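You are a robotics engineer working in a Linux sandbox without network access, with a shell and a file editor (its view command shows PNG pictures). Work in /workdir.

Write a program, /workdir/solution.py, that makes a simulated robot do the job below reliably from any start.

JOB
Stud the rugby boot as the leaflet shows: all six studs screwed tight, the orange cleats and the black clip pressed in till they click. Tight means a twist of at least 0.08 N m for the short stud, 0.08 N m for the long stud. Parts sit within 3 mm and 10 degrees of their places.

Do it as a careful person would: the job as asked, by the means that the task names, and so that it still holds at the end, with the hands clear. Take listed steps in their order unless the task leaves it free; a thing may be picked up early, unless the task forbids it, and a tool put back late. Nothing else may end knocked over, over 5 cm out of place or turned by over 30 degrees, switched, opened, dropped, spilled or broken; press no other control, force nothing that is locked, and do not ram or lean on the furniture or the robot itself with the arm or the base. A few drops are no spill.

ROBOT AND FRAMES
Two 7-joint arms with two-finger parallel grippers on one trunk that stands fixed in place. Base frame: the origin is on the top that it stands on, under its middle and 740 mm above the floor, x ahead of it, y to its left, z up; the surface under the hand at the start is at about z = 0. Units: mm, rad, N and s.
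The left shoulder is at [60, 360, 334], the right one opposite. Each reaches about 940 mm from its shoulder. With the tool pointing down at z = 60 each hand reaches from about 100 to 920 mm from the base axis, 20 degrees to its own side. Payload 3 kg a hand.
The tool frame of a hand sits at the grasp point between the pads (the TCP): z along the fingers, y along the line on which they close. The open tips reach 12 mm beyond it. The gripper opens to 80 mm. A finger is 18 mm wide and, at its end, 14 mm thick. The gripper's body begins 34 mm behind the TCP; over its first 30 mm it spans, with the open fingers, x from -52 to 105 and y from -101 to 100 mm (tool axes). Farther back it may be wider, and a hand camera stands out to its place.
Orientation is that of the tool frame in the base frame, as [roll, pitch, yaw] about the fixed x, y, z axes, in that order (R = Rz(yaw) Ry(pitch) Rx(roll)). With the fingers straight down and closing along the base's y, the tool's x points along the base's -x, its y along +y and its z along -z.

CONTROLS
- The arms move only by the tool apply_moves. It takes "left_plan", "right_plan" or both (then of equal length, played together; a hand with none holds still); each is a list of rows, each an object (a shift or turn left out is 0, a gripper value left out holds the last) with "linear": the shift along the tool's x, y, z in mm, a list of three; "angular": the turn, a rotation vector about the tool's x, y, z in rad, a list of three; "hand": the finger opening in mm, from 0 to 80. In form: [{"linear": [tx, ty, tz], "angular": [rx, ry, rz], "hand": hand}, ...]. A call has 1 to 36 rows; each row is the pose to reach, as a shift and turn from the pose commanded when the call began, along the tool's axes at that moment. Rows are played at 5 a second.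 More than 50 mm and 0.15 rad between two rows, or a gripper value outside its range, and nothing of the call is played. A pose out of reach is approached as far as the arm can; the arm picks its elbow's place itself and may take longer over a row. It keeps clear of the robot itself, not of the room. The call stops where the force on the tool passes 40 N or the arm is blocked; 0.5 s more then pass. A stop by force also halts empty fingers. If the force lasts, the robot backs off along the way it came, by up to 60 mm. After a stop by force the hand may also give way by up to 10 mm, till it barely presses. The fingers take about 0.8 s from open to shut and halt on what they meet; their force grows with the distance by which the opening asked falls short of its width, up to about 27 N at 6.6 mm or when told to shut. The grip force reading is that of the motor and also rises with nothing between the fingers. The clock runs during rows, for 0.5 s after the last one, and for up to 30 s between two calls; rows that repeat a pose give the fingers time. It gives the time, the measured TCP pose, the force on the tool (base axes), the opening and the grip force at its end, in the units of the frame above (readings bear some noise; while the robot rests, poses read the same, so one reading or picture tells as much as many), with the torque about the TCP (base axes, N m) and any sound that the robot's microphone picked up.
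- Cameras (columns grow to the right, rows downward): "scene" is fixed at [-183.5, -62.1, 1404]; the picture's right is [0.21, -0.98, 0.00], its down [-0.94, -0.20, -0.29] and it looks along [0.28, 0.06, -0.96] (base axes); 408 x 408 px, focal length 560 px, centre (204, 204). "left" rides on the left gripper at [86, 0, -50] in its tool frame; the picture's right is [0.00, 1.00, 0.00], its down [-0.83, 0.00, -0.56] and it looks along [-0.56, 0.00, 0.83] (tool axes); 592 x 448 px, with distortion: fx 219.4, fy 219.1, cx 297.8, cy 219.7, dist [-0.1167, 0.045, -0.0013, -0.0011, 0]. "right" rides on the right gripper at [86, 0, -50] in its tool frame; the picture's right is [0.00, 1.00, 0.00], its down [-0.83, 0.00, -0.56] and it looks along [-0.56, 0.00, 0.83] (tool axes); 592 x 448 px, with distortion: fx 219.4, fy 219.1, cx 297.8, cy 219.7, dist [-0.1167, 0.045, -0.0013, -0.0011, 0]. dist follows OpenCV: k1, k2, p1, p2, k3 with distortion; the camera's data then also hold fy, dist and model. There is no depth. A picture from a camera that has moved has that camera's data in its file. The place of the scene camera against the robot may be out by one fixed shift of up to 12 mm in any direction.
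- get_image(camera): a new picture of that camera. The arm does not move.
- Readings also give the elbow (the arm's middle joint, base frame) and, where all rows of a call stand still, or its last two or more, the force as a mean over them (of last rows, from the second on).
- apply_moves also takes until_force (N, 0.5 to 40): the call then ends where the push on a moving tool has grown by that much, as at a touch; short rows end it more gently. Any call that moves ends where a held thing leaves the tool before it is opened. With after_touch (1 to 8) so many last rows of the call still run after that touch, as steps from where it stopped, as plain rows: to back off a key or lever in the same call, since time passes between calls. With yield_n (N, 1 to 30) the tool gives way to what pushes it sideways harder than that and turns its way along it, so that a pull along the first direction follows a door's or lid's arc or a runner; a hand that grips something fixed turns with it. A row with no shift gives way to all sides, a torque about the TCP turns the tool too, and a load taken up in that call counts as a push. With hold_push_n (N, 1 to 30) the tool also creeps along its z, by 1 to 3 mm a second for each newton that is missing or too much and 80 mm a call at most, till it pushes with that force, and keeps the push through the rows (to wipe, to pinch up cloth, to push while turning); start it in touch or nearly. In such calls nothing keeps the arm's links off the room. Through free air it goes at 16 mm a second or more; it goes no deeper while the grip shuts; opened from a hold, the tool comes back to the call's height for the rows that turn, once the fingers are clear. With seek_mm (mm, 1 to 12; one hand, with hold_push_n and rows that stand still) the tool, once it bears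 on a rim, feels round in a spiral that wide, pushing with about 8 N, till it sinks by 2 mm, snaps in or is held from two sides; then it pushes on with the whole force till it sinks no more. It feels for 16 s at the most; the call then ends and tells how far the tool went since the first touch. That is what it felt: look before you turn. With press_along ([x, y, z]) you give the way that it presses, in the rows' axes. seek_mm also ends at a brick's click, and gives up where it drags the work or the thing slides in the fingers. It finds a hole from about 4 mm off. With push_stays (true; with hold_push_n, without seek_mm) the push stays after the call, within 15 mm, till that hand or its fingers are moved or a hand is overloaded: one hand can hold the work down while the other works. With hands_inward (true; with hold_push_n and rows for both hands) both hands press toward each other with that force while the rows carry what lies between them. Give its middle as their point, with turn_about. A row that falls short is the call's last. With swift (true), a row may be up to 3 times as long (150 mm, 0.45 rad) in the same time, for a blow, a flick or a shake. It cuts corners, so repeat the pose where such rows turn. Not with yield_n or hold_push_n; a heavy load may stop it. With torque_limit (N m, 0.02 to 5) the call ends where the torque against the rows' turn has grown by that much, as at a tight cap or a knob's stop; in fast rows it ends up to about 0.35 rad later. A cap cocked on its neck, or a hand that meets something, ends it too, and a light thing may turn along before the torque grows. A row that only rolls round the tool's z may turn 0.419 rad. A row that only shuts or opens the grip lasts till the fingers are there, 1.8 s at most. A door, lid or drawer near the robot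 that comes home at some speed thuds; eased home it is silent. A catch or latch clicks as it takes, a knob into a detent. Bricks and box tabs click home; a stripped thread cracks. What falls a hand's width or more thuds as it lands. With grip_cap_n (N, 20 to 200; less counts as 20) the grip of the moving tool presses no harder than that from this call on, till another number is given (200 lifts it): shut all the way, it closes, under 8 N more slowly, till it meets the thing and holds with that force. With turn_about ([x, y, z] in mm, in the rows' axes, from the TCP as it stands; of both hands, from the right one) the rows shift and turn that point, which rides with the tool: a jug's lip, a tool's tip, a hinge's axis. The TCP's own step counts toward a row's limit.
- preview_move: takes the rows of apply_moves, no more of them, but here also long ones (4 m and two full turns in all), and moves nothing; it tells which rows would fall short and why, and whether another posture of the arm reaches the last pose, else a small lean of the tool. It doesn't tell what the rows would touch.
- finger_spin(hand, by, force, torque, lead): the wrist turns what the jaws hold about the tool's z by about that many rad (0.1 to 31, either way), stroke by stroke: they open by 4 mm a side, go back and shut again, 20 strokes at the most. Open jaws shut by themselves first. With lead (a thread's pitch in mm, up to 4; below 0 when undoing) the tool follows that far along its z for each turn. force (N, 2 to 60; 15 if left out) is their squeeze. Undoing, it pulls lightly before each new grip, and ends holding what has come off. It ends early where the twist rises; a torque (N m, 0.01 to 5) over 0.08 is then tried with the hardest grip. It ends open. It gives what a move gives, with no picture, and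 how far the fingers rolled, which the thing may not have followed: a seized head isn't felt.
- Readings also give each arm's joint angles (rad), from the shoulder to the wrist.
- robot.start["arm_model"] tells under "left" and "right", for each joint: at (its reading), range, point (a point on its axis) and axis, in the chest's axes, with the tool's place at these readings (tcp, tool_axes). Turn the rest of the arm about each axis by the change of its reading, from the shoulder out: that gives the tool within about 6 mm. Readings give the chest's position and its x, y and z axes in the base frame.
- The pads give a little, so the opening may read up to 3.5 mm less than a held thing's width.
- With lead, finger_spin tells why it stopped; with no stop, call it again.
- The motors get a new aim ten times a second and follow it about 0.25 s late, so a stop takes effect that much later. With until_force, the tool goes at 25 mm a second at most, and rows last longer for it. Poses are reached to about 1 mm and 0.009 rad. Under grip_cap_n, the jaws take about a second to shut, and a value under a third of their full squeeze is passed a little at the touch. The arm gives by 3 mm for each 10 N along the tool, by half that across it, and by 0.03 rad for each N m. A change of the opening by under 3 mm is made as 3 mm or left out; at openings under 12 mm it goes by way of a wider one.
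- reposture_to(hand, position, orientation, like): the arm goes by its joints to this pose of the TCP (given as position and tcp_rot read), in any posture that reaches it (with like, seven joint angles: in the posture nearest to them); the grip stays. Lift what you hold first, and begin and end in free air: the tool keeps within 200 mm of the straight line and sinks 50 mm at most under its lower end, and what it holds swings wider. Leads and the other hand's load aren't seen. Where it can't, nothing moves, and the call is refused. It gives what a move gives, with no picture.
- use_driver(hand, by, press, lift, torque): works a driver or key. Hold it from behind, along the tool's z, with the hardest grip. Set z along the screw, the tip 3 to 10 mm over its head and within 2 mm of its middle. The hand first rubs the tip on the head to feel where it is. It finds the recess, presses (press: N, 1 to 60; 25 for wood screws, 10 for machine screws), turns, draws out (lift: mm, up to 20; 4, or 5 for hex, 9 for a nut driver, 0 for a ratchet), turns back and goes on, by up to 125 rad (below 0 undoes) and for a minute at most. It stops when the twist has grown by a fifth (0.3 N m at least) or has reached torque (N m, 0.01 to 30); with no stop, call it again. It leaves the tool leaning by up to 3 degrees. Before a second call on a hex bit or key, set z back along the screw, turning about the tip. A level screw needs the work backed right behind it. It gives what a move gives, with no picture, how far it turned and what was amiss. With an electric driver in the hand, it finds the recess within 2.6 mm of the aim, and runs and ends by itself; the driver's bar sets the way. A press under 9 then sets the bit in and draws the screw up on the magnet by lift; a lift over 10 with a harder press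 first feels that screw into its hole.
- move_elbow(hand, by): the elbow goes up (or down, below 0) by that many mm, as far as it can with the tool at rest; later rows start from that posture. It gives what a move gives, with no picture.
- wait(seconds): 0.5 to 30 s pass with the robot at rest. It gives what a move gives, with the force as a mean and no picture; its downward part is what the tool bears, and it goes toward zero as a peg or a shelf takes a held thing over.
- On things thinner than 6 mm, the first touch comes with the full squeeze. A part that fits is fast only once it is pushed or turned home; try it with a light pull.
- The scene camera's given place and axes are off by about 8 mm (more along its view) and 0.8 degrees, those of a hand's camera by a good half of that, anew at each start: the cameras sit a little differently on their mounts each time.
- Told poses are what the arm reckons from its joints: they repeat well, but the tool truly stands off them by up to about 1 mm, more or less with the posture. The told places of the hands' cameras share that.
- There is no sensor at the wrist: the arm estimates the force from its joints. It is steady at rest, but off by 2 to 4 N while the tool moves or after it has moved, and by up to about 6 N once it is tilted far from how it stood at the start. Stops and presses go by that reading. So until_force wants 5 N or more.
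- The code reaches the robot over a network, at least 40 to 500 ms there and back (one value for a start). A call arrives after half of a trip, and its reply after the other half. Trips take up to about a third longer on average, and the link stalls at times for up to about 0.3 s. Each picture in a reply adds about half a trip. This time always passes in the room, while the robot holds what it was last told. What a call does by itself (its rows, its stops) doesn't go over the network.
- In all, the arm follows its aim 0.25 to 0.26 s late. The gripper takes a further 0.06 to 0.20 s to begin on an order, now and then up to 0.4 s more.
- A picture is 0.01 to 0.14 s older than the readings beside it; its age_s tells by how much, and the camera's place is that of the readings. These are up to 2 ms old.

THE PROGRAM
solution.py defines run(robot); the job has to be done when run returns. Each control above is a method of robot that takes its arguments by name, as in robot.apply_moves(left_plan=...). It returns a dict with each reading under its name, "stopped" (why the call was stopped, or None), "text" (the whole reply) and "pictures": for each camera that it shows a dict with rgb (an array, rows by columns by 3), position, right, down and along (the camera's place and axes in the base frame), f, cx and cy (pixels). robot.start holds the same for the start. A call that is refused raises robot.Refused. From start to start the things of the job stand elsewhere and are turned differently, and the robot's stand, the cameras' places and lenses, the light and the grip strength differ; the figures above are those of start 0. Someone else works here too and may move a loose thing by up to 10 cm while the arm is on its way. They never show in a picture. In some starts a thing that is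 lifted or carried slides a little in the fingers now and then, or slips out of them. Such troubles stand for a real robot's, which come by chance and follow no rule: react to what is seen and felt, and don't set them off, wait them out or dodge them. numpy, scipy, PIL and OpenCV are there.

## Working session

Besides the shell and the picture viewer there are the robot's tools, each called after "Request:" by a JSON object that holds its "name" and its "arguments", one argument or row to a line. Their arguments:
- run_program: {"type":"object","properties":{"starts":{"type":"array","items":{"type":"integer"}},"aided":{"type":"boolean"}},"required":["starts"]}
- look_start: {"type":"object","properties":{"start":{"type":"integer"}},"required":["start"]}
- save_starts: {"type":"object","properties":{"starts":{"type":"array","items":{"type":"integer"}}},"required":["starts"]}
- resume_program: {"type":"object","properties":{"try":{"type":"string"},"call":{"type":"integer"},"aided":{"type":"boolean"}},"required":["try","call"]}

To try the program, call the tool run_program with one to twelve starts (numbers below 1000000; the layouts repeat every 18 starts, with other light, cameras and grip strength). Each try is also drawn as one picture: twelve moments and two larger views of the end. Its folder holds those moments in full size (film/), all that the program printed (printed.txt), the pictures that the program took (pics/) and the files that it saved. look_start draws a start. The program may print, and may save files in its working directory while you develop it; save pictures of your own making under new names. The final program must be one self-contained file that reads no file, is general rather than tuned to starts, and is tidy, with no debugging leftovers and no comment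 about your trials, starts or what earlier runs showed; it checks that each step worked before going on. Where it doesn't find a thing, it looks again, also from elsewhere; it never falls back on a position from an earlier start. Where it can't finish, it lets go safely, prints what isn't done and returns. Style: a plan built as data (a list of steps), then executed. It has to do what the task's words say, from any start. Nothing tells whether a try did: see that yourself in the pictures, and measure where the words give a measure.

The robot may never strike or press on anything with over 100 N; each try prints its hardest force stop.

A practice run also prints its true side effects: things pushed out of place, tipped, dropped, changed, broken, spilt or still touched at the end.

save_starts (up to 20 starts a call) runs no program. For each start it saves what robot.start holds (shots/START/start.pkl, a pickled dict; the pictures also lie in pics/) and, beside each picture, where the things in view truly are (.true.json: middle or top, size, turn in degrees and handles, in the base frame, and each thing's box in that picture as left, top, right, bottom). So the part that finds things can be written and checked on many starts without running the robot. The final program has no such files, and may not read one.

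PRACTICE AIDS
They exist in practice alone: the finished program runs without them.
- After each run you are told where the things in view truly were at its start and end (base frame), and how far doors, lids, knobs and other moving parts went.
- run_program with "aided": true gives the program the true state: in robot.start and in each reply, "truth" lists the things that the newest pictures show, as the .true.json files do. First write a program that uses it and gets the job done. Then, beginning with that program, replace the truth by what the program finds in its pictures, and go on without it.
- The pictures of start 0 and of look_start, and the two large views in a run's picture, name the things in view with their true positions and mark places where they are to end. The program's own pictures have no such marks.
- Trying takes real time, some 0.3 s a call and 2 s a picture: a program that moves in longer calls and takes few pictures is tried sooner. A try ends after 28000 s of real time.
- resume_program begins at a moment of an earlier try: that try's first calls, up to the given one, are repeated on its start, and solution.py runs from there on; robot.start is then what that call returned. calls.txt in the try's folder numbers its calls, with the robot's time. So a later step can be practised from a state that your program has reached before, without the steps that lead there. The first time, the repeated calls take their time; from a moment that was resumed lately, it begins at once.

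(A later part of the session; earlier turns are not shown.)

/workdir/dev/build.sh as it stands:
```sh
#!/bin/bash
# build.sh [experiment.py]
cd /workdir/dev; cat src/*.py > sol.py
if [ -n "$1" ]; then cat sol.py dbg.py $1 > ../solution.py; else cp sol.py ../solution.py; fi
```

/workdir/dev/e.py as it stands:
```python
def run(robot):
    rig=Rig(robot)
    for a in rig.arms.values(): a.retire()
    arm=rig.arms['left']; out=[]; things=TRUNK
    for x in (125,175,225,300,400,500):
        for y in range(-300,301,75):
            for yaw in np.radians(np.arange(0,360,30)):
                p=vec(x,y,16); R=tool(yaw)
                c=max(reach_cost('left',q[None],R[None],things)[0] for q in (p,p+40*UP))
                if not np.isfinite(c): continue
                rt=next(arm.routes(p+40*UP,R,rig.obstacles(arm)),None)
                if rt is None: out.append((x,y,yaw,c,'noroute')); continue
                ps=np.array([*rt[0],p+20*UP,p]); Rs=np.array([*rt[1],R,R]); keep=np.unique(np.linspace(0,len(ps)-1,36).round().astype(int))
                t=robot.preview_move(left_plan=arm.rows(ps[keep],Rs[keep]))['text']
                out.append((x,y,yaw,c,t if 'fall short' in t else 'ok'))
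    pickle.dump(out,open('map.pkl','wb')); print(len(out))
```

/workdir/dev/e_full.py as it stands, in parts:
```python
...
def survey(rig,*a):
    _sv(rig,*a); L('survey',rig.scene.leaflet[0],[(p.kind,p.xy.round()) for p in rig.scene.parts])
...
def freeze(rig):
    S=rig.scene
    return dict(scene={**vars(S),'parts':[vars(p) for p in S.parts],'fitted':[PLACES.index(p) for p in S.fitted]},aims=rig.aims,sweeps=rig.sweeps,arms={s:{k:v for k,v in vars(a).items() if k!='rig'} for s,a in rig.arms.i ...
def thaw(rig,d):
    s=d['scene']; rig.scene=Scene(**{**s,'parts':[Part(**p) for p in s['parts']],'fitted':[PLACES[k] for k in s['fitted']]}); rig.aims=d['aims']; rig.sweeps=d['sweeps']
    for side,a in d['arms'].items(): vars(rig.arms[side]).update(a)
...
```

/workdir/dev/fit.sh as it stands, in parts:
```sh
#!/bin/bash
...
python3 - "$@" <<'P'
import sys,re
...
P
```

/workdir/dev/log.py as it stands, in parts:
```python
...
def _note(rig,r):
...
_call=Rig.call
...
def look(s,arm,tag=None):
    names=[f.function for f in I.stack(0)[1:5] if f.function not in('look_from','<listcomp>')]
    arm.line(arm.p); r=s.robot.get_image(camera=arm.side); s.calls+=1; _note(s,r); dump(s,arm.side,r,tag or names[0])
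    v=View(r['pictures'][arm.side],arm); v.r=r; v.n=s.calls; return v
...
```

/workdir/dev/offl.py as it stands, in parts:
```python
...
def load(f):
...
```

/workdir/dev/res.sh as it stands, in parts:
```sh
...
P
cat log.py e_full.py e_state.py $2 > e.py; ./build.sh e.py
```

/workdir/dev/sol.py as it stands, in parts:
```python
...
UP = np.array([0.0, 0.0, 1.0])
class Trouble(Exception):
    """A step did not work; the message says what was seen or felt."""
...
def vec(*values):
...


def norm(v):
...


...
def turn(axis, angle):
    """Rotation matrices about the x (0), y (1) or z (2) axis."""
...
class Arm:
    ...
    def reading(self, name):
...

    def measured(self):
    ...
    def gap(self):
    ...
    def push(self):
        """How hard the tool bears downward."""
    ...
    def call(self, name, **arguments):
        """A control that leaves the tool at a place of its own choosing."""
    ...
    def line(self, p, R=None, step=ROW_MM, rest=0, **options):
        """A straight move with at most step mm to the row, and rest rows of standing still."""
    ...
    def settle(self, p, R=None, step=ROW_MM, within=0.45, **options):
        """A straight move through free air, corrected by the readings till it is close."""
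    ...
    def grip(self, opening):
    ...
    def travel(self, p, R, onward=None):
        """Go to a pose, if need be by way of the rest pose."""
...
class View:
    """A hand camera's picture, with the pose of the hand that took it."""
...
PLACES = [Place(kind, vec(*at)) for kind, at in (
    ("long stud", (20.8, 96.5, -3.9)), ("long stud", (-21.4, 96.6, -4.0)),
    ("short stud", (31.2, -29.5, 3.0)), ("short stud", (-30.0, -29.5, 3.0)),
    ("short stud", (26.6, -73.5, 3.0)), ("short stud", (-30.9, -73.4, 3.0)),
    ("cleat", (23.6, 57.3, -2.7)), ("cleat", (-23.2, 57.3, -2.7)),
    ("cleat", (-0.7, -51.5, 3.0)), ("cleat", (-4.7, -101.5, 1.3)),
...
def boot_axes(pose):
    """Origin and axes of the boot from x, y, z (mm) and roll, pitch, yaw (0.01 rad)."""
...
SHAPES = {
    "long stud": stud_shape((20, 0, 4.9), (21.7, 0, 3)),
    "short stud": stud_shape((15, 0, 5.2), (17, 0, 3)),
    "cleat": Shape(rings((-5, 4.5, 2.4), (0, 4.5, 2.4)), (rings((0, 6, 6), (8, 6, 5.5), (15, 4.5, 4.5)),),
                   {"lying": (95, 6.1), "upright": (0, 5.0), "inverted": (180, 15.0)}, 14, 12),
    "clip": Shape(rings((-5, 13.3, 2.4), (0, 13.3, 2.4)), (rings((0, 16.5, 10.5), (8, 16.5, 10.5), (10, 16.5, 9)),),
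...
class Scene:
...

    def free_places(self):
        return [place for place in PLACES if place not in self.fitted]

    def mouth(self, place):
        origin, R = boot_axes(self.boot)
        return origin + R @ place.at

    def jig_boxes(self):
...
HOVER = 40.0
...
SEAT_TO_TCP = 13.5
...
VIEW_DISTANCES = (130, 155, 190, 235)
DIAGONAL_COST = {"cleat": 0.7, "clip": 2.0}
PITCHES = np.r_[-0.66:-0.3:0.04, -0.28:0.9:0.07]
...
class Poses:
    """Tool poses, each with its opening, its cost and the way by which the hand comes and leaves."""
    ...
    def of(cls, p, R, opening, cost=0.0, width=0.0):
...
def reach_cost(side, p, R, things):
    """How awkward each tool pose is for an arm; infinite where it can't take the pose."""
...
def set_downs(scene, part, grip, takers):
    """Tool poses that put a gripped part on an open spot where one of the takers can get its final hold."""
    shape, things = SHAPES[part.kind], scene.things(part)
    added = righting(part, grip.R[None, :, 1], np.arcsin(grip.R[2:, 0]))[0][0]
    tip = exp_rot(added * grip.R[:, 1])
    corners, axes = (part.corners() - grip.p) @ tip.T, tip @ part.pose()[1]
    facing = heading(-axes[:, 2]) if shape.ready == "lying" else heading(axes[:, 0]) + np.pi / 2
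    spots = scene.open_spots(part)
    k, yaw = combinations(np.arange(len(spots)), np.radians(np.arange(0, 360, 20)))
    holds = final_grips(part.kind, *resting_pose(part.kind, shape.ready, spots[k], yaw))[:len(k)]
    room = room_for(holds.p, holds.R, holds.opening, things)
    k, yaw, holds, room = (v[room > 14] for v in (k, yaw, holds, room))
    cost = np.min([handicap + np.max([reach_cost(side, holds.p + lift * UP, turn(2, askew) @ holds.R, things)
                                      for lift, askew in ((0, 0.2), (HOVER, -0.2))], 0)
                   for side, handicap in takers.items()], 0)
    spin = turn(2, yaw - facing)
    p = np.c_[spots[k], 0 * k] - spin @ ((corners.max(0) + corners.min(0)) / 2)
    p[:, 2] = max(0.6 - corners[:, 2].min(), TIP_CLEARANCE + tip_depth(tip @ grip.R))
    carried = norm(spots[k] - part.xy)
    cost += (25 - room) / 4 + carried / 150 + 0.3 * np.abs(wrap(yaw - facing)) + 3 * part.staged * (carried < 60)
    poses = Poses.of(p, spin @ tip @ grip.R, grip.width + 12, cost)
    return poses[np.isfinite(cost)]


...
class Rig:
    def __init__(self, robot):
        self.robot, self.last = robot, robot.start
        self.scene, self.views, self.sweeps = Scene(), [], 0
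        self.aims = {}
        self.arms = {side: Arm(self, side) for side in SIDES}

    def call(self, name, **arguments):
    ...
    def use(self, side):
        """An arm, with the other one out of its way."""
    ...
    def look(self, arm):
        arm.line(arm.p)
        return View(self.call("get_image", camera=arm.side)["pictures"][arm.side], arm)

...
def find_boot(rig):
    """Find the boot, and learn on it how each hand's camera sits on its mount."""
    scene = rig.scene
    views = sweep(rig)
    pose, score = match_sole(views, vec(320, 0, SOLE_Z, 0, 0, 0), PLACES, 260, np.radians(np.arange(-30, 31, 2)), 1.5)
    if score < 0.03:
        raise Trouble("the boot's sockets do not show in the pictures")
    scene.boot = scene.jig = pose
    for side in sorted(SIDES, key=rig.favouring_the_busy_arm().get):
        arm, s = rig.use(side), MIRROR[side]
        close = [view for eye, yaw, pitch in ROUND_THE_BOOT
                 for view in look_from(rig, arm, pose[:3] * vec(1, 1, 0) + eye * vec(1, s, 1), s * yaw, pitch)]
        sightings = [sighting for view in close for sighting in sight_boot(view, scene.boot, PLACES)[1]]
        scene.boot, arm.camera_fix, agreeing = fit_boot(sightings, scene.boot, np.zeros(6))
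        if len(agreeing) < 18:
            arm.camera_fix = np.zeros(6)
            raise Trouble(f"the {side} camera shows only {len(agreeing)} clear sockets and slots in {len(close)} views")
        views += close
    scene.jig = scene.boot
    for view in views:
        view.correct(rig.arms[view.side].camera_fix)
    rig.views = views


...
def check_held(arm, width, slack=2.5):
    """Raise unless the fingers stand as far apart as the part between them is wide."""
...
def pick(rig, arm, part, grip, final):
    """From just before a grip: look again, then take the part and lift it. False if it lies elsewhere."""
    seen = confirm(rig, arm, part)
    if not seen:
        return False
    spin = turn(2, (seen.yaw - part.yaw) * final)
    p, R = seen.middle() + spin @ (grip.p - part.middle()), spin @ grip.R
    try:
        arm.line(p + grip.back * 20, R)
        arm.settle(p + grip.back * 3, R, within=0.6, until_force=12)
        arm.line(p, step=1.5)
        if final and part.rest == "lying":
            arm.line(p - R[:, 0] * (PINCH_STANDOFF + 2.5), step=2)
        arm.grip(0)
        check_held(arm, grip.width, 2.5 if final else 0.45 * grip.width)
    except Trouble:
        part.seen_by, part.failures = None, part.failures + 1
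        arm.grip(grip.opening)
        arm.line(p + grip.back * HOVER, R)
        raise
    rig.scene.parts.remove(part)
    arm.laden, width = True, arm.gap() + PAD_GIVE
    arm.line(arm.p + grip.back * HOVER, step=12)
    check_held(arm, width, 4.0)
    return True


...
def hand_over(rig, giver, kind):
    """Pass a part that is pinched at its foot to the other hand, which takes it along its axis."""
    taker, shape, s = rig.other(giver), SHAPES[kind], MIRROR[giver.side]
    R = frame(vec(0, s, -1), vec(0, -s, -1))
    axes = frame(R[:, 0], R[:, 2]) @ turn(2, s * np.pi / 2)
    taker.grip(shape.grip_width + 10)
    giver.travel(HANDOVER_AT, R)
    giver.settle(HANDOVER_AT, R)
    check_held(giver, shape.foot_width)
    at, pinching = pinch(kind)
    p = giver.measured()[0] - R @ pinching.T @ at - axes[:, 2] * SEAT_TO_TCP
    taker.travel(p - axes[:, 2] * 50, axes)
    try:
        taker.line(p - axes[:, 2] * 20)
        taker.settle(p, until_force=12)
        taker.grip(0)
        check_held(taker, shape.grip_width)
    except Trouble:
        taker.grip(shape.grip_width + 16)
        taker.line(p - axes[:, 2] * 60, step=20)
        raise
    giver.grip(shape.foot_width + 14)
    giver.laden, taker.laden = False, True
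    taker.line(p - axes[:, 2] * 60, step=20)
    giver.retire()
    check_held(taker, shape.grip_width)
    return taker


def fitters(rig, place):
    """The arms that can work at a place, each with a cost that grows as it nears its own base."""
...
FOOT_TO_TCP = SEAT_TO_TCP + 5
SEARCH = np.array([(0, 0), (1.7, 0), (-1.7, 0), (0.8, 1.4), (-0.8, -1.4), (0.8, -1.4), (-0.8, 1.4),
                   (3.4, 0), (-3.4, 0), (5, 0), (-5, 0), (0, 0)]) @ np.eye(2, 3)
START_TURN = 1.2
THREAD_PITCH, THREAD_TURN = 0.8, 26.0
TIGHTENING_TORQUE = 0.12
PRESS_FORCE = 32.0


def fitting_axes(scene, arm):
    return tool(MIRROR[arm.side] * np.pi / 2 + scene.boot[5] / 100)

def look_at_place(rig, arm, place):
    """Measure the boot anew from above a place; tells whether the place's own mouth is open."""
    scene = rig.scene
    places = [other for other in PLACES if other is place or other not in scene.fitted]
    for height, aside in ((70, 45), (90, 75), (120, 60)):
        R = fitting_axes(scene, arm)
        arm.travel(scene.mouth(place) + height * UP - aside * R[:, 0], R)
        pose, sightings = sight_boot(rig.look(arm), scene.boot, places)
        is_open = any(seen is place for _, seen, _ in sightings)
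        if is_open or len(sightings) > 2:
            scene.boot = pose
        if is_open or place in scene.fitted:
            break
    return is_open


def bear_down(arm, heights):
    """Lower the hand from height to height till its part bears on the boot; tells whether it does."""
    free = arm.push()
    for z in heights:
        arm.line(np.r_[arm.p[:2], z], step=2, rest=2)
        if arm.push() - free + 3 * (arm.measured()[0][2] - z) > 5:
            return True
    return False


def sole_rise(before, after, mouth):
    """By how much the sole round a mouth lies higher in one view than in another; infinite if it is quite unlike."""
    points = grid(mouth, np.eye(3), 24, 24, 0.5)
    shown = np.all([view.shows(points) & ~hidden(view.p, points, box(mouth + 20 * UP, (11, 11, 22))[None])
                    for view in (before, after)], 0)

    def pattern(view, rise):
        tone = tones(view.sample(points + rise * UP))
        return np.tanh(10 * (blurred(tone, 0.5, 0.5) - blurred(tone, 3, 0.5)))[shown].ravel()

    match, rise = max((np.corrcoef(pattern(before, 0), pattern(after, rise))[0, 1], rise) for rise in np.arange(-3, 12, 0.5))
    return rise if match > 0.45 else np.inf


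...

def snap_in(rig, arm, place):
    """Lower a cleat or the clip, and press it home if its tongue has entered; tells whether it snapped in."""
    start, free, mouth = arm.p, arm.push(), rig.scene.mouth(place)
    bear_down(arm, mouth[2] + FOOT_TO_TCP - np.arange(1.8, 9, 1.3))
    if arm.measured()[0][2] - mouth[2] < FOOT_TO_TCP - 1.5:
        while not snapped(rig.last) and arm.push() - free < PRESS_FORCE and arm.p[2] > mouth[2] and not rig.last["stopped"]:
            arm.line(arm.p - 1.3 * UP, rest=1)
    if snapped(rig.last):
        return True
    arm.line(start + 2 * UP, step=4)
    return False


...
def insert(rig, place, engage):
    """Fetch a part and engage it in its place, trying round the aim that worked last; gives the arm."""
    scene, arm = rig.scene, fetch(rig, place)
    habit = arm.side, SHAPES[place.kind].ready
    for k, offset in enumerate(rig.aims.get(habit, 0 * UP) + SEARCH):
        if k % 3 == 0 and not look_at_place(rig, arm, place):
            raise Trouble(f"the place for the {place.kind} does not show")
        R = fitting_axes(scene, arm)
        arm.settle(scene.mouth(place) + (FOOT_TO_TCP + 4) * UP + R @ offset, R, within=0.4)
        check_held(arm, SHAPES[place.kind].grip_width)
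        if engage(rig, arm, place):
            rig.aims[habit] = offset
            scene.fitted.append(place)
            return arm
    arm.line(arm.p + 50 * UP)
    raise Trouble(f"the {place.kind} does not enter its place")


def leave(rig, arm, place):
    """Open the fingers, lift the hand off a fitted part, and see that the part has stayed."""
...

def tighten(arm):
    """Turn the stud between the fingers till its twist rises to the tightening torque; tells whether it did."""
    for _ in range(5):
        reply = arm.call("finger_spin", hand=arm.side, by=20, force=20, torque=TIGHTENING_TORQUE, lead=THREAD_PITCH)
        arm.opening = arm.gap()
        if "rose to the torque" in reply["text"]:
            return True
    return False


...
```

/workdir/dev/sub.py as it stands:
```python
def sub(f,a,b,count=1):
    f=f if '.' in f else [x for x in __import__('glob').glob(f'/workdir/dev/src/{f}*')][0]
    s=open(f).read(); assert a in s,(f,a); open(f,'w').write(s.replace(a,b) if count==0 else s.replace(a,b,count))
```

View /workdir/v.png

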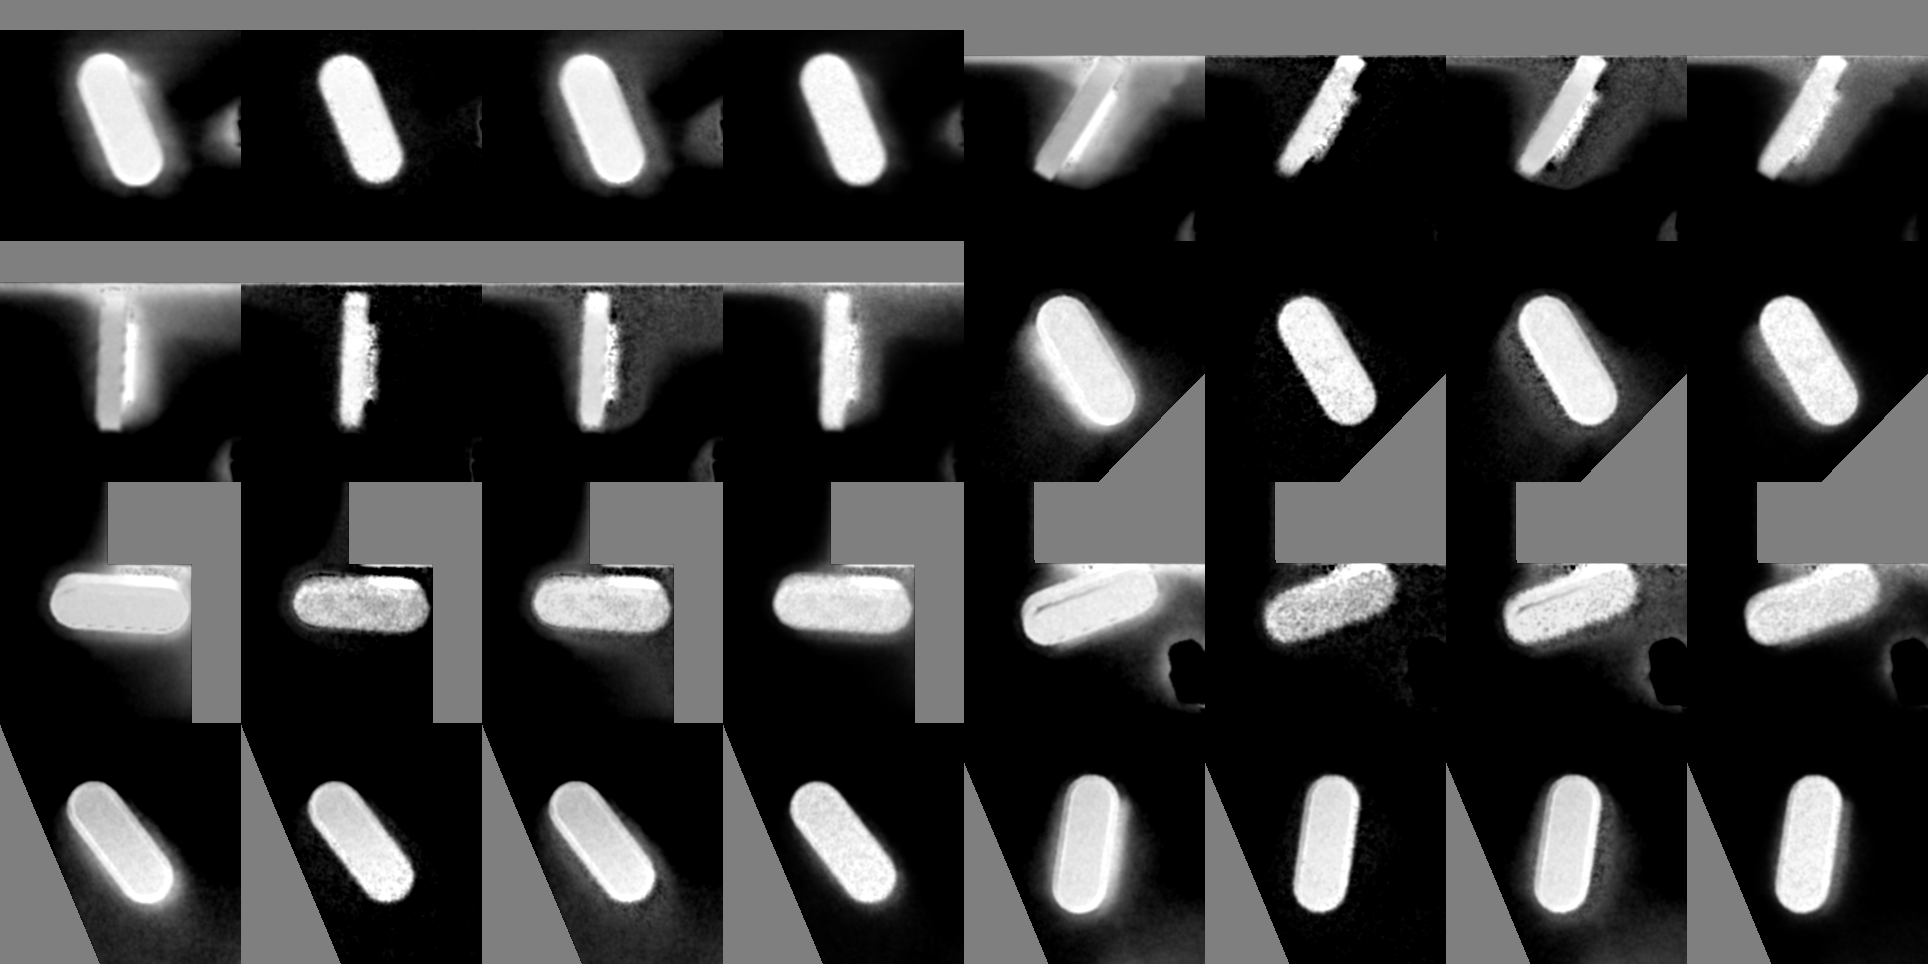

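```bash
cd /workdir/dev; python -c "
import cv2,numpy as np
a=cv2.imread('../shots/7/pics/000_left.png');b=cv2.imread('../shots/7/pics/000_scene.png')
cv2.imwrite('../v.png',np.hstack([cv2.resize(a[40:200,50:210],(480,480),interpolation=cv2.INTER_CUBIC),cv2.resize(b[70:250,70:250],(480,480),interpolation=cv2.INTER_CUBIC)]))"
```

```text
(no output)
```

View /workdir/v.png

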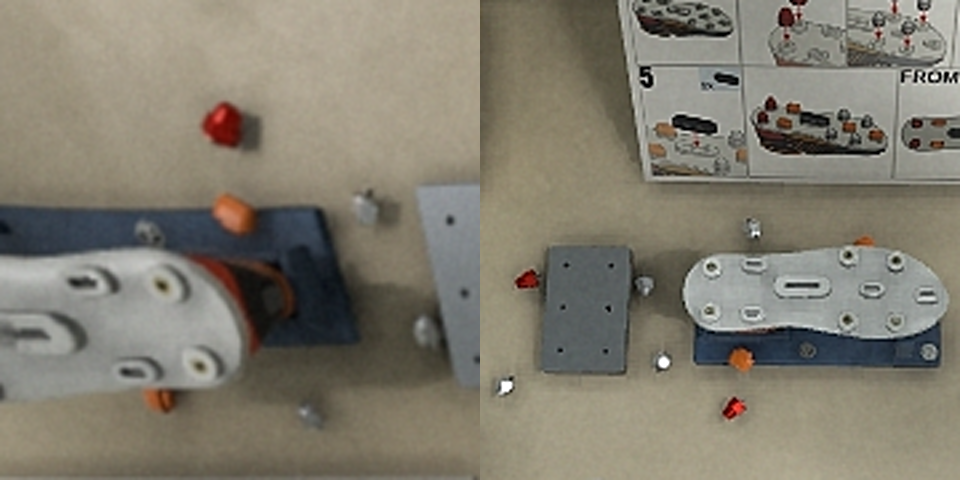

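```bash
cd /workdir/dev; for n in 21 22 23 24 26 27 28 29 34 38; do echo == $n $(grep -m1 "## boot" ../runs/023_start$n/log.txt | cut -c9-16); grep -E "make_room>line|## survey" ../runs/023_start$n/log.txt | sed -E 's/\[\(.*//; s/ apply [a-z_>]*//; s/ t=[0-9.]* \[[^]]*\]//' | cut -c1-190 | head -5; done; grep -h "hand_over>settle\|hand_over>travel" ../runs/023_start*/log.txt | grep -o "gap=[0-9.]*" | sort | uniq -c | sort -k1nr | head -20 | tr '\n' ' '
```

```text
== 21 [357.48
## survey [523.12  51.57   0.  ] 
241 left p=[615.3  54.  132.5] gap=79.4 F=[-8.6  3.5  6.5] 
242 left p=[558.2  53.3 130. ] gap=79.9 F=[-0.1  1.2 -0.3] 
## survey [553.17  51.57   0.  ] 
== 22 [357.45
## survey [521.23 -49.02   0.  ] 
## survey [521.35 -49.02   0.  ] 
## survey [521.88 -49.02   0.  ] 
== 23 [355.12
## survey [503.2  149.48   0.  ] 
== 24 [350.34
## survey [523.4   50.65   0.  ] 
290 left p=[613.7  50.9 131.4] gap=80.0 F=[-7.7  2.   7.6] 
291 left p=[615.6  50.9 133.3] gap=80.0 F=[-11.    3.8  12.4] 
292 left p=[558.8  51.3 129.3] gap=80.0 F=[-0.5  1.   0.7] 
## survey [554.47  50.65   0.  ] 
== 26 [298.93
## survey [473.4   -1.26   0.  ] 
== 27 [303.79
## survey [476.56  -0.77   0.  ] 
154 right p=[561.5  -0.4 129.5] gap=79.9 F=[-0.8 -3.3 -1.3] ['stopped in row 20 (right hand): the force on the tool changed by as much as was asked; the commanded']
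155 right p=[512.8  -1.  129.7] gap=79.9 F=[ 1.2 -3.  -2.6] 
## survey [506.88  -0.77   0.  ] 
== 28 [357.67
## survey [525.14 150.24   0.  ] 
== 29 [353.65
## survey [522.15  51.07   0.  ] 
== 34 [354.05
## survey [517.22  50.     0.  ] 
91 left p=[611.9  48.7 130.4] gap=79.8 F=[-1.9 -2.9  0.2] 
92 left p=[552.3  49.6 129.9] gap=80.0 F=[ 2.8 -1.5 -1.8] 
## survey [554.47  50.     0.  ] 
== 38 [354.09
## survey [522.99 -49.22   0.  ] 
157 left p=[614.7 -49.3 131.3] gap=79.9 F=[-7.7  0.9  7.3] 
158 left p=[557.7 -49.2 128.3] gap=79.9 F=[ 0.5 -1.3 -1. ] 
## survey [554.29 -49.22   0.  ] 
     29 gap=12.4      24 gap=21.6      22 gap=26.2      21 gap=22.0      18 gap=22.4      16 gap=3.4      15 gap=12.2      15 gap=26.0      15 gap=3.2      14 gap=12.6      13 gap=3.0      12 gap=21.8      12 gap=26.1      10 gap=12.1      10 gap=22.2      10 gap=25.8      10 gap=26.4      10 gap=3.3       9 gap=21.7       9 gap=22.1 
```

```bash
cd /workdir/dev; for n in 21 22 23 24 26 28 29 34 38; do ./fit.sh 023_start$n 0 5000 | grep -E " r[-0-9i]" | cut -c1-230; done; grep -h "finge " ../runs/023_start2[16]/log.txt | head -4 | cut -c100-700; grep -h "finge " ../runs/023_start27/log.txt | sed -n '4,6p' | cut -c100-700
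```

```text
TROUBLE the right fingers stand 20.2 mm apart on a part 48 mm wide
TROUBLE the right fingers stand 11.0 mm apart on a part 48 mm wide
TROUBLE the right fingers stand 14.2 mm apart on a part 48 mm wide
TROUBLE the right fingers stand 14.2 mm apart on a part 38 mm wide
   610 (377.6,48.) b136.6:0.6 b136.5:4.7 136.3:3.1 141.9:-6.1 rinf r5.0 139.7:-3.1 137.5:0.9 S134.2:-1.6 17.628  S133.2:-2. 15.708  S132.2:-1.2 2.374  TIGHT
   769 (389.8,-121.3) b143.2:1.9 142.8:1.2 147.8:-5. rinf r5.5 146.1:-4. 144.4:0.9 S140.5:-2.8 17.802  S137.8:0.5 18.029  TIGHT
   355 (378.2,247.5) b137.4:5.6 137.4:7.9 142.7:-4.6 rinf r5.5 140.7:-1.1 138.2:2.8 S135.2:0.5 19.722  S132.8:2. 16.406  S132.7:0.9 0.035  TIGHT
   442 (389.,79.6) b144.6:5.6 144.3:3.5 149.5:-4.9 rinf r5.0 147.6:-3.3 145.6:2.7 S142.9:0.7 17.453  S139.3:2.4 15.708  S138.7:0. 2.618  TIGHT
TROUBLE the right fingers stand 26.0 mm apart on a part 51 mm wide
   386 (326.8,97.2) b137.1:3.4 137.:1.8 142.2:-7.3 rinf r6.0 140.5:-3.9 137.7:0. S135.9:0.3 16.93  S132.9:-0.6 18.675  S133.4:0.9 0.559  TIGHT
   498 (333.5,-72.4) b142.2:-2.2 b142.1:2.3 b142.:5. 141.7:5.3 147.6:-4.1 r5.5 r5.0 146.3:-1.2 143.7:0.6 S139.5:0.2 17.977  S139.5:-0.5 15.708  S139.3:-0.8 2.374  TIGHT
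   377 (378.,247.3) b137.2:4.3 137.2:2.7 141.4:-6.2 rinf r4.0 140.2:-3.3 137.8:-0.3 S136.9:-0.5 17.104  S136.3:-0.1 18.85  S136.3:-0.3 0.209  TIGHT
   474 (383.4,77.3) b144.5:4.7 144.6:3.3 150.1:-7.6 rinf r5.0 148.5:-3.2 146.2:0.9 S142.5:0.3 16.93  S139.5:-2. 15.708  S138.6:-3.5 3.648  TIGHT
   513 (374.4,147.3) b136.4:0.7 b136.3:5.5 136.1:5.5 141.3:-4.2 rinf r5.5 139.8:-2.2 137.3:0.9 S135.1:0.8 17.279  S132.9:1.1 18.85  S132.7:0.1 0.035  TIGHT
   621 (382.,-22.6) b144.2:3. 143.9:3.6 148.4:-6.6 rinf r5.0 147.3:-4.1 145.1:0.4 S142.2:0.2 17.802  S138.3:-0.5 18.029  TIGHT
   435 (376.3,146.7) b138.6:4.2 138.4:4.6 144.2:-7.1 rinf r5.0 142.3:-3.6 140.:0.8 S138.2:-2.1 16.755  S136.5:-2.2 15.708  S135.9:-1. 3.648  TIGHT
   526 (376.4,-21.6) b143.8:2.4 143.8:2.9 149.3:-6.7 rinf r5.5 146.7:-5.4 145.5:1.5 S142.2:-0.8 17.104  S140.9:0.1 16.406  S139.8:-1.4 2.356  TIGHT
   523 (375.5,47.8) b137.4:-0.5 b137.3:2.1 136.6:-1.5 142.5:-6. rinf r5.5 140.6:-3.4 137.:-1.3 S135.3:-1. 16.93  S131.7:1. 18.85  S132.1:0.1 1.134  TIGHT
   608 (379.5,-122.5) b143.4:0.6 b143.2:3.2 142.6:2. 147.1:-6.6 rinf r5.0 145.6:-3.6 144.1:0.9 S140.5:-2.6 17.802  S138.9:-1.8 15.708  S138.6:-0.4 2.374  TIGHT
.3] t=606.9 [ 0.98  0.27  0.07  2.29 -0.04  0.59  1.93] ['head pan, tilt: [0.007, 1.004]', 'fingers rolled: 16.93', 'strokes: 6']
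.6] t=676.0 [ 0.88  0.28  0.16  2.28 -0.08  0.6   1.77] ['head pan, tilt: [0.007, 1.004]', 'fingers rolled: 18.675', 'strokes: 7']
.9] t=697.8 [ 0.34  0.36  0.69  2.26 -0.39  0.65 -1.41] ['head pan, tilt: [0.007, 1.004]', 'fingers rolled: 0.559', 'strokes: 2', 'stopped: the twist at the wrist rose to the torque asked for']
2] t=897.1 [-0.14  0.51  1.12  2.31 -0.74  0.74 -3.54] ['head pan, tilt: [0.007, 1.004]', 'fingers rolled: 17.977', 'strokes: 7']
] t=1165.6 [ 0.38  0.26  0.6   2.36 -0.27  0.59 -3.05] ['heard: thud', 'fingers rolled: 2.094', 'strokes: 2', 'stopped: the grip shut on nothing']
] t=1167.8 [ 0.38  0.26  0.6   2.36 -0.27  0.59 -3.05] ['fingers rolled: 0.0', 'strokes: 0', 'stopped: the jaws are shut, and hold nothing']
] t=1169.9 [ 0.38  0.26  0.6   2.36 -0.27  0.59 -3.05] ['fingers rolled: 0.0', 'strokes: 0', 'stopped: the jaws are shut, and hold nothing']
```

```bash
cd /workdir/dev; python - <<'E'
from sub import sub
# --- fit
sub('85','''PRESS_FORCE = 32.0
''','''PRESS_FORCE = 32.0
FOREFOOT, FOREFOOT_HALF_WIDTH = vec(1, -50, 0), 44.0
FINGER_THICKNESS = 14.0
''')
sub('85','''def look_at_place(rig, arm, place):
    """Measure the boot anew from above a place; tells whether the place's own mouth is open."""
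''','''def measure_boot(rig, arm, place):
    """Measure the boot anew from above a place; tells whether the place's own mouth is open."""
''')
sub('85','''def bear_down(arm, heights):
    """Lower the hand from height to height till its part bears on the boot; tells whether it does."""
    free = arm.push()
    for z in heights:
        arm.line(np.r_[arm.p[:2], z], step=2, rest=2)
        if arm.push() - free + 3 * (arm.measured()[0][2] - z) > 5:
            return True
    return False
''','''def reseat(rig, arm):
    """Push a boot that has rolled aside on its jig back with the back of a finger; tells whether there was need."""
    scene = rig.scene
    home, across = scene.on_jig(FOREFOOT), boot_axes(scene.jig)[1][:, 0]
    aside = (scene.on_boot(FOREFOOT) - home) @ across
    if abs(aside) < 7:
        return False
    out = across * np.sign(aside)
    end = home + out * (FOREFOOT_HALF_WIDTH + arm.gap() / 2 + FINGER_THICKNESS) - 3 * UP
    start = end + out * (abs(aside) + 8)
    arm.travel(start + 60 * UP, fitting_axes(scene, arm))
    if not arm.line(start, until_force=10)["stopped"]:
        arm.line(end, step=1.5, rest=2)
        scene.boot = scene.boot - np.r_[across * aside, 0, 0, 0]
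    arm.line(start, step=10)
    arm.line(start + 60 * UP)
    return True


def look_at_place(rig, arm, place):
    """See that the boot sits on its jig, and where; tells whether a place is open."""
    is_open = measure_boot(rig, arm, place)
    return measure_boot(rig, arm, place) if reseat(rig, arm) else is_open


def bear_down(arm, mouth, depth):
    """Lower the hand by small steps till its part bears on the boot, or would be that deep in a mouth."""
    free = arm.push()
    for z in mouth[2] + FOOT_TO_TCP - np.arange(1.8, depth, 1.3):
        arm.line(np.r_[arm.p[:2], z], step=1.5, rest=2)
        if arm.push() - free + 3 * (arm.measured()[0][2] - z) > 5:
            break
''')
sub('85','''; infinite if it is quite unlike."""''','''; None if it is quite unlike."""''')
sub('85','''    return rise if match > 0.45 else np.inf''','''    return rise if match > 0.45 else None''')
s=open('src/85_fit.py').read(); a=s.index('    scene = rig.scene\n    start, R, mouth, before'); b=s.index('def snap_in')
s=s[:a]+'''    scene = rig.scene
    start, R, mouth, free = arm.p, arm.R, scene.mouth(place), arm.push()
    bear_down(arm, mouth, 6)
    arm.line(arm.p, R @ turn(2, START_TURN))
    before, bearing = rig.look(arm), np.r_[arm.p[:2], arm.measured()[0][2]]
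    for lift in (7, 13):
        arm.line(bearing + lift * UP, step=3)
        rise = sole_rise(before, rig.look(arm), mouth)
        if free - arm.push() > 3.5 if rise is None else rise > 3.2:
            crept = (mouth - scene.on_jig(place.at)) * vec(1, 1, 0)
            back = crept * (1 - 2 / norm(crept)) if norm(crept) > 4 else 0 * crept
            arm.line(bearing - back + 4 * UP, step=3)
            arm.line(bearing - back, step=2)
            scene.boot = scene.boot - np.r_[back / 2, 0, 0, 0]
            return True
    arm.line(start + 4 * UP, R, step=4)
    return False


'''+s[b:]
a=s.index('def tighten(arm)')
s=s[:a]+'''def tighten(rig, arm, place):
    """Turn a stud down its thread; tells whether its twist rose to the tightening torque at the thread's end."""
    for _ in range(5):
        reply = arm.call("finger_spin", hand=arm.side, by=20, force=20, torque=TIGHTENING_TORQUE, lead=THREAD_PITCH)
        arm.opening = arm.gap()
        rig.turned[place] += reply["fingers rolled"]
        if "rose to the torque" in reply["text"] and rig.turned[place] > THREAD_TURN:
            return True
        if "nothing" in reply["text"]:
            break
    return False


def return_to_stud(rig, place):
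    """Bring open fingers round a stud that is started in its socket; gives that arm, or None if the stud is gone."""
    scene, sides = rig.scene, fitters(rig, place)
    arm = rig.use(min(sides, key=sides.get))
    arm.grip(SHAPES[place.kind].grip_width + 14)
    if look_at_place(rig, arm, place):
        scene.fitted.remove(place)
        return None
    arm.travel(scene.mouth(place) + 50 * UP, fitting_axes(scene, arm))
    arm.settle(scene.mouth(place) + (SEAT_TO_TCP + 2.5) * UP, until_force=10)
    return arm


def screw_in(rig, place):
    arm = return_to_stud(rig, place) if place in rig.scene.fitted else None
    if not arm:
        arm, rig.turned[place] = insert(rig, place, catch_thread), 0.0
    tight = tighten(rig, arm, place)
    leave(rig, arm, place)
    if not tight:
        raise Trouble(f"the {place.kind} is not tight after {rig.turned[place]:.0f} rad")
'''
open('src/85_fit.py','w').write(s)
sub('85','''    bear_down(arm, mouth[2] + FOOT_TO_TCP - np.arange(1.8, 9, 1.3))''','''    bear_down(arm, mouth, 9)''')
sub('85','''    for k, offset in enumerate(rig.aims.get(habit, 0 * UP) + SEARCH):
        if k % 3 == 0 and not look_at_place(rig, arm, place):''','''    for offset in rig.aims.get(habit, 0 * UP) + SEARCH:
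        if not look_at_place(rig, arm, place):''')
sub('70','self.aims = {}','self.aims, self.turned = {}, {}')
sub('60','''    def mouth(self, place):
        origin, R = boot_axes(self.boot)
        return origin + R @ place.at
''','''    def on_boot(self, at):
        origin, R = boot_axes(self.boot)
        return origin + R @ at

    def on_jig(self, at):
        """Where a point of the boot lies when the boot sits on its jig as it was found."""
        origin, R = boot_axes(self.jig)
        return origin + R @ at

    def mouth(self, place):
        return self.on_boot(place.at)
''')
sub('60','''    def free_places(self):
        return [place for place in PLACES if place not in self.fitted]

''','')
# --- handle
sub('80','''        check_held(arm, grip.width, 2.5 if final else 0.45 * grip.width)''','''        check_held(arm, grip.width, 2.5 if final else 0.7 * grip.width)''')
sub('80','''        taker.grip(0)
        check_held(taker, shape.grip_width)''','''        taker.grip(0)
        check_held(taker, shape.grip_width, 5.0)''')
sub('50','''"inverted": (180, 15.0)}, 14, 12)''','''"inverted": (180, 15.0)}, 14, 13)''')
# --- set downs: any open spot as a last resort
sub('65','''    """Tool poses that put a gripped part on an open spot where one of the takers can get its final hold."""''','''    """Tool poses that put a gripped part on an open spot, best where one of the takers can get its final hold."""''')
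sub('65','''    k, yaw, holds, room = (v[room > 14] for v in (k, yaw, holds, room))
    cost = np.min([handicap + np.max([reach_cost(side, holds.p + lift * UP, turn(2, askew) @ holds.R, things)
                                      for lift, askew in ((0, 0.2), (HOVER, -0.2))], 0)
                   for side, handicap in takers.items()], 0)
''','''    holds, cost = holds[room > 14], np.full(len(k), NO_HOLD_COST)
    for side, handicap in takers.items():
        awkward = np.max([reach_cost(side, holds.p + lift * UP, turn(2, askew) @ holds.R, things)
                          for lift, askew in ((0, 0.2), (HOVER, -0.2))], 0)
        cost[room > 14] = np.minimum(cost[room > 14], handicap + awkward)
''')
sub('65','''    cost += (25 - room) / 4 + carried''','''    cost += (25 - np.maximum(room, 0)) / 4 + carried''')
sub('65','''    poses = Poses.of(p, spin @ tip @ grip.R, grip.width + 12, cost)
    return poses[np.isfinite(cost)]''','''    return Poses.of(p, spin @ tip @ grip.R, grip.width + 12, cost)''')
sub('65','DIAGONAL_COST =','NO_HOLD_COST = 16.0\nDIAGONAL_COST =')
# --- log
sub('log.py','''    arm.line(arm.p); r=s.robot.get_image(camera=arm.side); s.calls+=1; _note(s,r)''','''    arm.line(arm.p); r=_call(s,'get_image',camera=arm.side); s.calls+=1; _note(s,r)''')
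sub('e_full.py',"aims=rig.aims,","aims=rig.aims,turned={PLACES.index(p):v for p,v in rig.turned.items()},")
sub('e_full.py',"rig.aims=d['aims'];","rig.aims=d['aims']; rig.turned={PLACES[k]:v for k,v in d.get('turned',{}).items()};")
E
grep -n "free_places" src/*.py; ./build.sh; python -c "exec(open('sol.py').read())"; grep -n "truthrig\|free_places" *.py | head; python - <<'E'
import pickle,glob
d=pickle.load(open(sorted(glob.glob('/workdir/runs/023_start27/*.pkl'))[20],'rb')); print(d['read'].keys())
E
```

```text
e_cleat.py:4:    S.boot,seen=sight_boot(v,S.boot,S.free_places()); print('boot',S.boot,len(seen))
offl.py:3:exec(open('/workdir/dev/sol.py').read()); exec(open('/workdir/dev/dbg.py').read()); exec(open('/workdir/dev/truthrig.py').read())
dict_keys(['stopped', 'time', 'left_position', 'left_tcp_rot', 'left_contact_force', 'left_mean force', 'left_moment', 'left_finger_gap', 'left_finger_force', 'left_joint angles', 'left_elbow', 'right_position', 'right_tcp_rot', 'right_contact_force', 'right_mean force', 'right_moment', 'right_finger_gap', 'right_finger_force', 'right_joint angles', 'right_elbow', "right joints allow a turn about the tool's z of", 'chest position', 'chest axes'])
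```

```bash
cd /workdir/dev; cat > b1.py <<'E'
def run(robot):
    global RIG
    rig=RIG=Rig(robot); rig.calls=0; find_boot(rig); survey(rig); S=rig.scene
    arm=rig.use('left' if S.boot[1]>=0 else 'right'); arm.grip(15); place=PLACES[4]
    def B(tag):
        r=robot.get_image(camera=arm.side); rig.calls+=1; t=[t for t in r['truth'] if t['name']=='rugby boot']; print(tag,[(x['centre'],x['yaw'],x['tilt']) for x in t],arm.reading('contact_force'))
    print('jig',S.jig)
    for sgn,far in ((1,12),(-1,12),(1,17),(-1,17)):
        home=S.on_boot(FOREFOOT); out=-sgn*vec(1,0,0); touch=home+out*(44+7.5+14)-3*UP
        arm.travel(touch+out*10+60*UP,fitting_axes(S,arm)); arm.line(touch+out*10); arm.line(touch-out*far,step=1.5,rest=2); B(f'pushed {sgn*far}')
        arm.line(touch+out*10,step=3); arm.line(touch+out*10+60*UP); B('  left')
        o=measure_boot(rig,arm,place); print('  seen',o,S.boot)
        if reseat(rig,arm): o=measure_boot(rig,arm,place); print('  after',o,S.boot); B('  true')
    r=arm.call('finger_spin',hand=arm.side,by=1,force=20,torque=.12,lead=.8); print([k for k in r if 'roll' in k],r.get('fingers rolled'))
E
cat log.py e_full.py b1.py > e.py; ./build.sh e.py
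```

```text
(no output)
```

Request:
{"name": "run_program", "arguments": {
  "starts": [27,22],
  "aided": true
}}

```text
start 27: the program crashed; ended at 9 s after 7 calls; force stops 0; side effects: none; picture: runs/030_start27/film.png
truly, at the start (base frame, mm): long stud middle [391.0, 340.0, 8.0], turned 118.0 degrees; long stud middle [223.0, 323.0, 8.0], turned 102.0 degrees; short stud middle [389.0, 7.0, 8.0], turned 5.0 degrees; short stud middle [183.0, 51.0, 8.0], turned 171.0 degrees; short stud middle [455.0, 259.0, 8.0], turned 33.0 degrees; short stud middle [222.0, 151.0, 8.0], turned 153.0 degrees; grip cleat middle [390.0, -50.0, 6.0], turned -164.0 degrees; grip cleat middle [441.0, -116.0, 6.0], turned 41.0 degrees; grip cleat middle [119.0, -217.0, 6.0], turned 96.0 degrees; grip cleat middle [194.0, -91.0, 6.0], turned -102.0 degrees; shank clip middle [179.0, -14.0, 8.0], turned -16.0 degrees; leaflet middle [573.0, 0.0, 133.0], turned -90.0 degrees; parts bin middle [551.0, 445.0, 63.0], turned -87.0 degrees; rugby boot middle [306.0, 0.0, 79.0], turned -90.0 degrees; stud holder middle [316.0, 235.0, 8.0], turned -90.0 degrees
truly, at the end (base frame, mm): long stud middle [391.0, 340.0, 8.0], turned 118.0 degrees; long stud middle [223.0, 323.0, 8.0], turned 102.0 degrees; short stud middle [389.0, 7.0, 8.0], turned 5.0 degrees; short stud middle [183.0, 51.0, 8.0], turned 171.0 degrees; short stud middle [455.0, 259.0, 8.0], turned 33.0 degrees; short stud middle [222.0, 151.0, 8.0], turned 153.0 degrees; grip cleat middle [390.0, -50.0, 6.0], turned -164.0 degrees; grip cleat middle [441.0, -116.0, 6.0], turned 41.0 degrees; grip cleat middle [119.0, -217.0, 6.0], turned 96.0 degrees; grip cleat middle [194.0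, -91.0, 6.0], turned -102.0 degrees; shank clip middle [179.0, -14.0, 8.0], turned -16.0 degrees; leaflet middle [573.0, 0.0, 133.0], turned -90.0 degrees; rugby boot middle [306.0, 0.0, 79.0], turned -90.0 degrees; stud holder middle [316.0, 235.0, 8.0], turned -90.0 degrees; clipboard middle [551.0, -445.0, 9.0], turned -176.0 degrees; parts bin middle [551.0, 445.0, 63.0], turned -87.0 degrees
Traceback (most recent call last):
  File "solution.py", line 1838, in run
    rig=RIG=Rig(robot); rig.calls=0; find_boot(rig); survey(rig); S=rig.scene
                                     ~~~~~~~~~^^^^^
  File "solution.py", line 1238, in find_boot
    views = sweep(rig)
  File "solution.py", line 1231, in sweep
    views += look_from(rig, arm, vec(x + dx, -MIRROR[side] * (y + dy), SWEEP_Z), 0.0, pitch)
             ~~~~~~~~~^^^^^^^^^^^^^^^^^^^^^^^^^^^^^^^^^^^^^^^^^^^^^^^^^^^^^^^^^^^^^^^^^^^^^^
  File "solution.py", line 1220, in look_from
    return [rig.look(arm)] if arm.reach(p, R) or arm.retire() and arm.reach(p, R) else []
            ~~~~~~~~^^^^^
  File "solution.py", line 1776, in look
    v=View(r['pictures'][arm.side],arm); v.r=r; v.n=s.calls; return v
  File "solution.py", line 433, in __init__
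    p, R = arm.measured()
           ~~~~~~~~~~~~^^
  File "solution.py", line 266, in measured
    return self.reading("position"), Rotation.from_euler("xyz", self.reading("tcp_rot")).as_matrix()
           ~~~~~~~~~~~~^^^^^^^^^^^^
  File "solution.py", line 263, in reading
    return np.array(self.rig.last[f"{self.side}_{name}"], float)
                    ~~~~~~~~~~~~~^^^^^^^^^^^^^^^^^^^^^^^
KeyError: 'left_position'

start 22: the program crashed; ended at 5 s after 6 calls; force stops 0; side effects: none; picture: runs/030_start22/film.png
truly, at the start (base frame, mm): long stud middle [269.0, 46.0, 8.0], turned 121.0 degrees; long stud middle [245.0, -13.0, 8.0], turned 58.0 degrees; short stud middle [278.0, 239.0, 8.0], turned -116.0 degrees; short stud middle [474.0, 89.0, 8.0], turned -94.0 degrees; short stud middle [440.0, 12.0, 8.0], turned -123.0 degrees; short stud middle [387.0, 306.0, 8.0], turned -27.0 degrees; grip cleat middle [476.0, -217.0, 6.0], turned -136.0 degrees; grip cleat middle [266.0, -201.0, 6.0], turned 52.0 degrees; grip cleat middle [449.0, -39.0, 6.0], turned -142.0 degrees; grip cleat middle [174.0, -70.0, 6.0], turned 149.0 degrees; shank clip middle [237.0, -86.0, 8.0], turned 30.0 degrees; parts bin middle [601.0, 395.0, 63.0], turned -87.0 degrees; cleat holder middle [366.0, -290.0, 8.0], turned -90.0 degrees; rugby boot middle [356.0, -50.0, 79.0], turned -90.0 degrees; leaflet middle [619.0, -25.0, 133.0], turned -91.0 degrees; clipboard middle [601.0, -495.0, 9.0], turned -176.0 degrees
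truly, at the end (base frame, mm): long stud middle [269.0, 46.0, 8.0], turned 121.0 degrees; long stud middle [245.0, -13.0, 8.0], turned 58.0 degrees; short stud middle [278.0, 239.0, 8.0], turned -116.0 degrees; short stud middle [474.0, 89.0, 8.0], turned -94.0 degrees; short stud middle [440.0, 12.0, 8.0], turned -123.0 degrees; short stud middle [387.0, 306.0, 8.0], turned -27.0 degrees; grip cleat middle [476.0, -217.0, 6.0], turned -136.0 degrees; grip cleat middle [266.0, -201.0, 6.0], turned 52.0 degrees; grip cleat middle [449.0, -39.0, 6.0], turned -142.0 degrees; grip cleat middle [174.0, -70.0, 6.0], turned 149.0 degrees; shank clip middle [237.0, -86.0, 8.0], turned 30.0 degrees; rugby boot middle [356.0, -50.0, 79.0], turned -90.0 degrees; leaflet middle [619.0, -25.0, 133.0], turned -91.0 degrees; stud holder middle [366.0, 185.0, 8.0], turned -90.0 degrees; clipboard middle [601.0, -495.0, 9.0], turned -176.0 degrees; cleat holder middle [366.0, -290.0, 8.0], turned -90.0 degrees
Traceback (most recent call last):
  File "solution.py", line 1838, in run
    rig=RIG=Rig(robot); rig.calls=0; find_boot(rig); survey(rig); S=rig.scene
                                     ~~~~~~~~~^^^^^
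  File "solution.py", line 1238, in find_boot
    views = sweep(rig)
  File "solution.py", line 1231, in sweep
    views += look_from(rig, arm, vec(x + dx, -MIRROR[side] * (y + dy), SWEEP_Z), 0.0, pitch)
             ~~~~~~~~~^^^^^^^^^^^^^^^^^^^^^^^^^^^^^^^^^^^^^^^^^^^^^^^^^^^^^^^^^^^^^^^^^^^^^^
  File "solution.py", line 1220, in look_from
    return [rig.look(arm)] if arm.reach(p, R) or arm.retire() and arm.reach(p, R) else []
            ~~~~~~~~^^^^^
  File "solution.py", line 1776, in look
    v=View(r['pictures'][arm.side],arm); v.r=r; v.n=s.calls; return v
  File "solution.py", line 433, in __init__
    p, R = arm.measured()
           ~~~~~~~~~~~~^^
  File "solution.py", line 266, in measured
    return self.reading("position"), Rotation.from_euler("xyz", self.reading("tcp_rot")).as_matrix()
           ~~~~~~~~~~~~^^^^^^^^^^^^
  File "solution.py", line 263, in reading
    return np.array(self.rig.last[f"{self.side}_{name}"], float)
                    ~~~~~~~~~~~~~^^^^^^^^^^^^^^^^^^^^^^^
KeyError: 'left_position'
```

```bash
cd /workdir/dev; python - <<'E'
from sub import sub
sub('70','''View(self.call("get_image", camera=arm.side)["pictures"][arm.side], arm)''','''View(self.robot.get_image(camera=arm.side)["pictures"][arm.side], arm)''')
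sub('log.py',"r=_call(s,'get_image',camera=arm.side)","r=s.robot.get_image(camera=arm.side)")
E
cat log.py e_full.py b1.py > e.py; ./build.sh e.py
```

```text
(no output)
```

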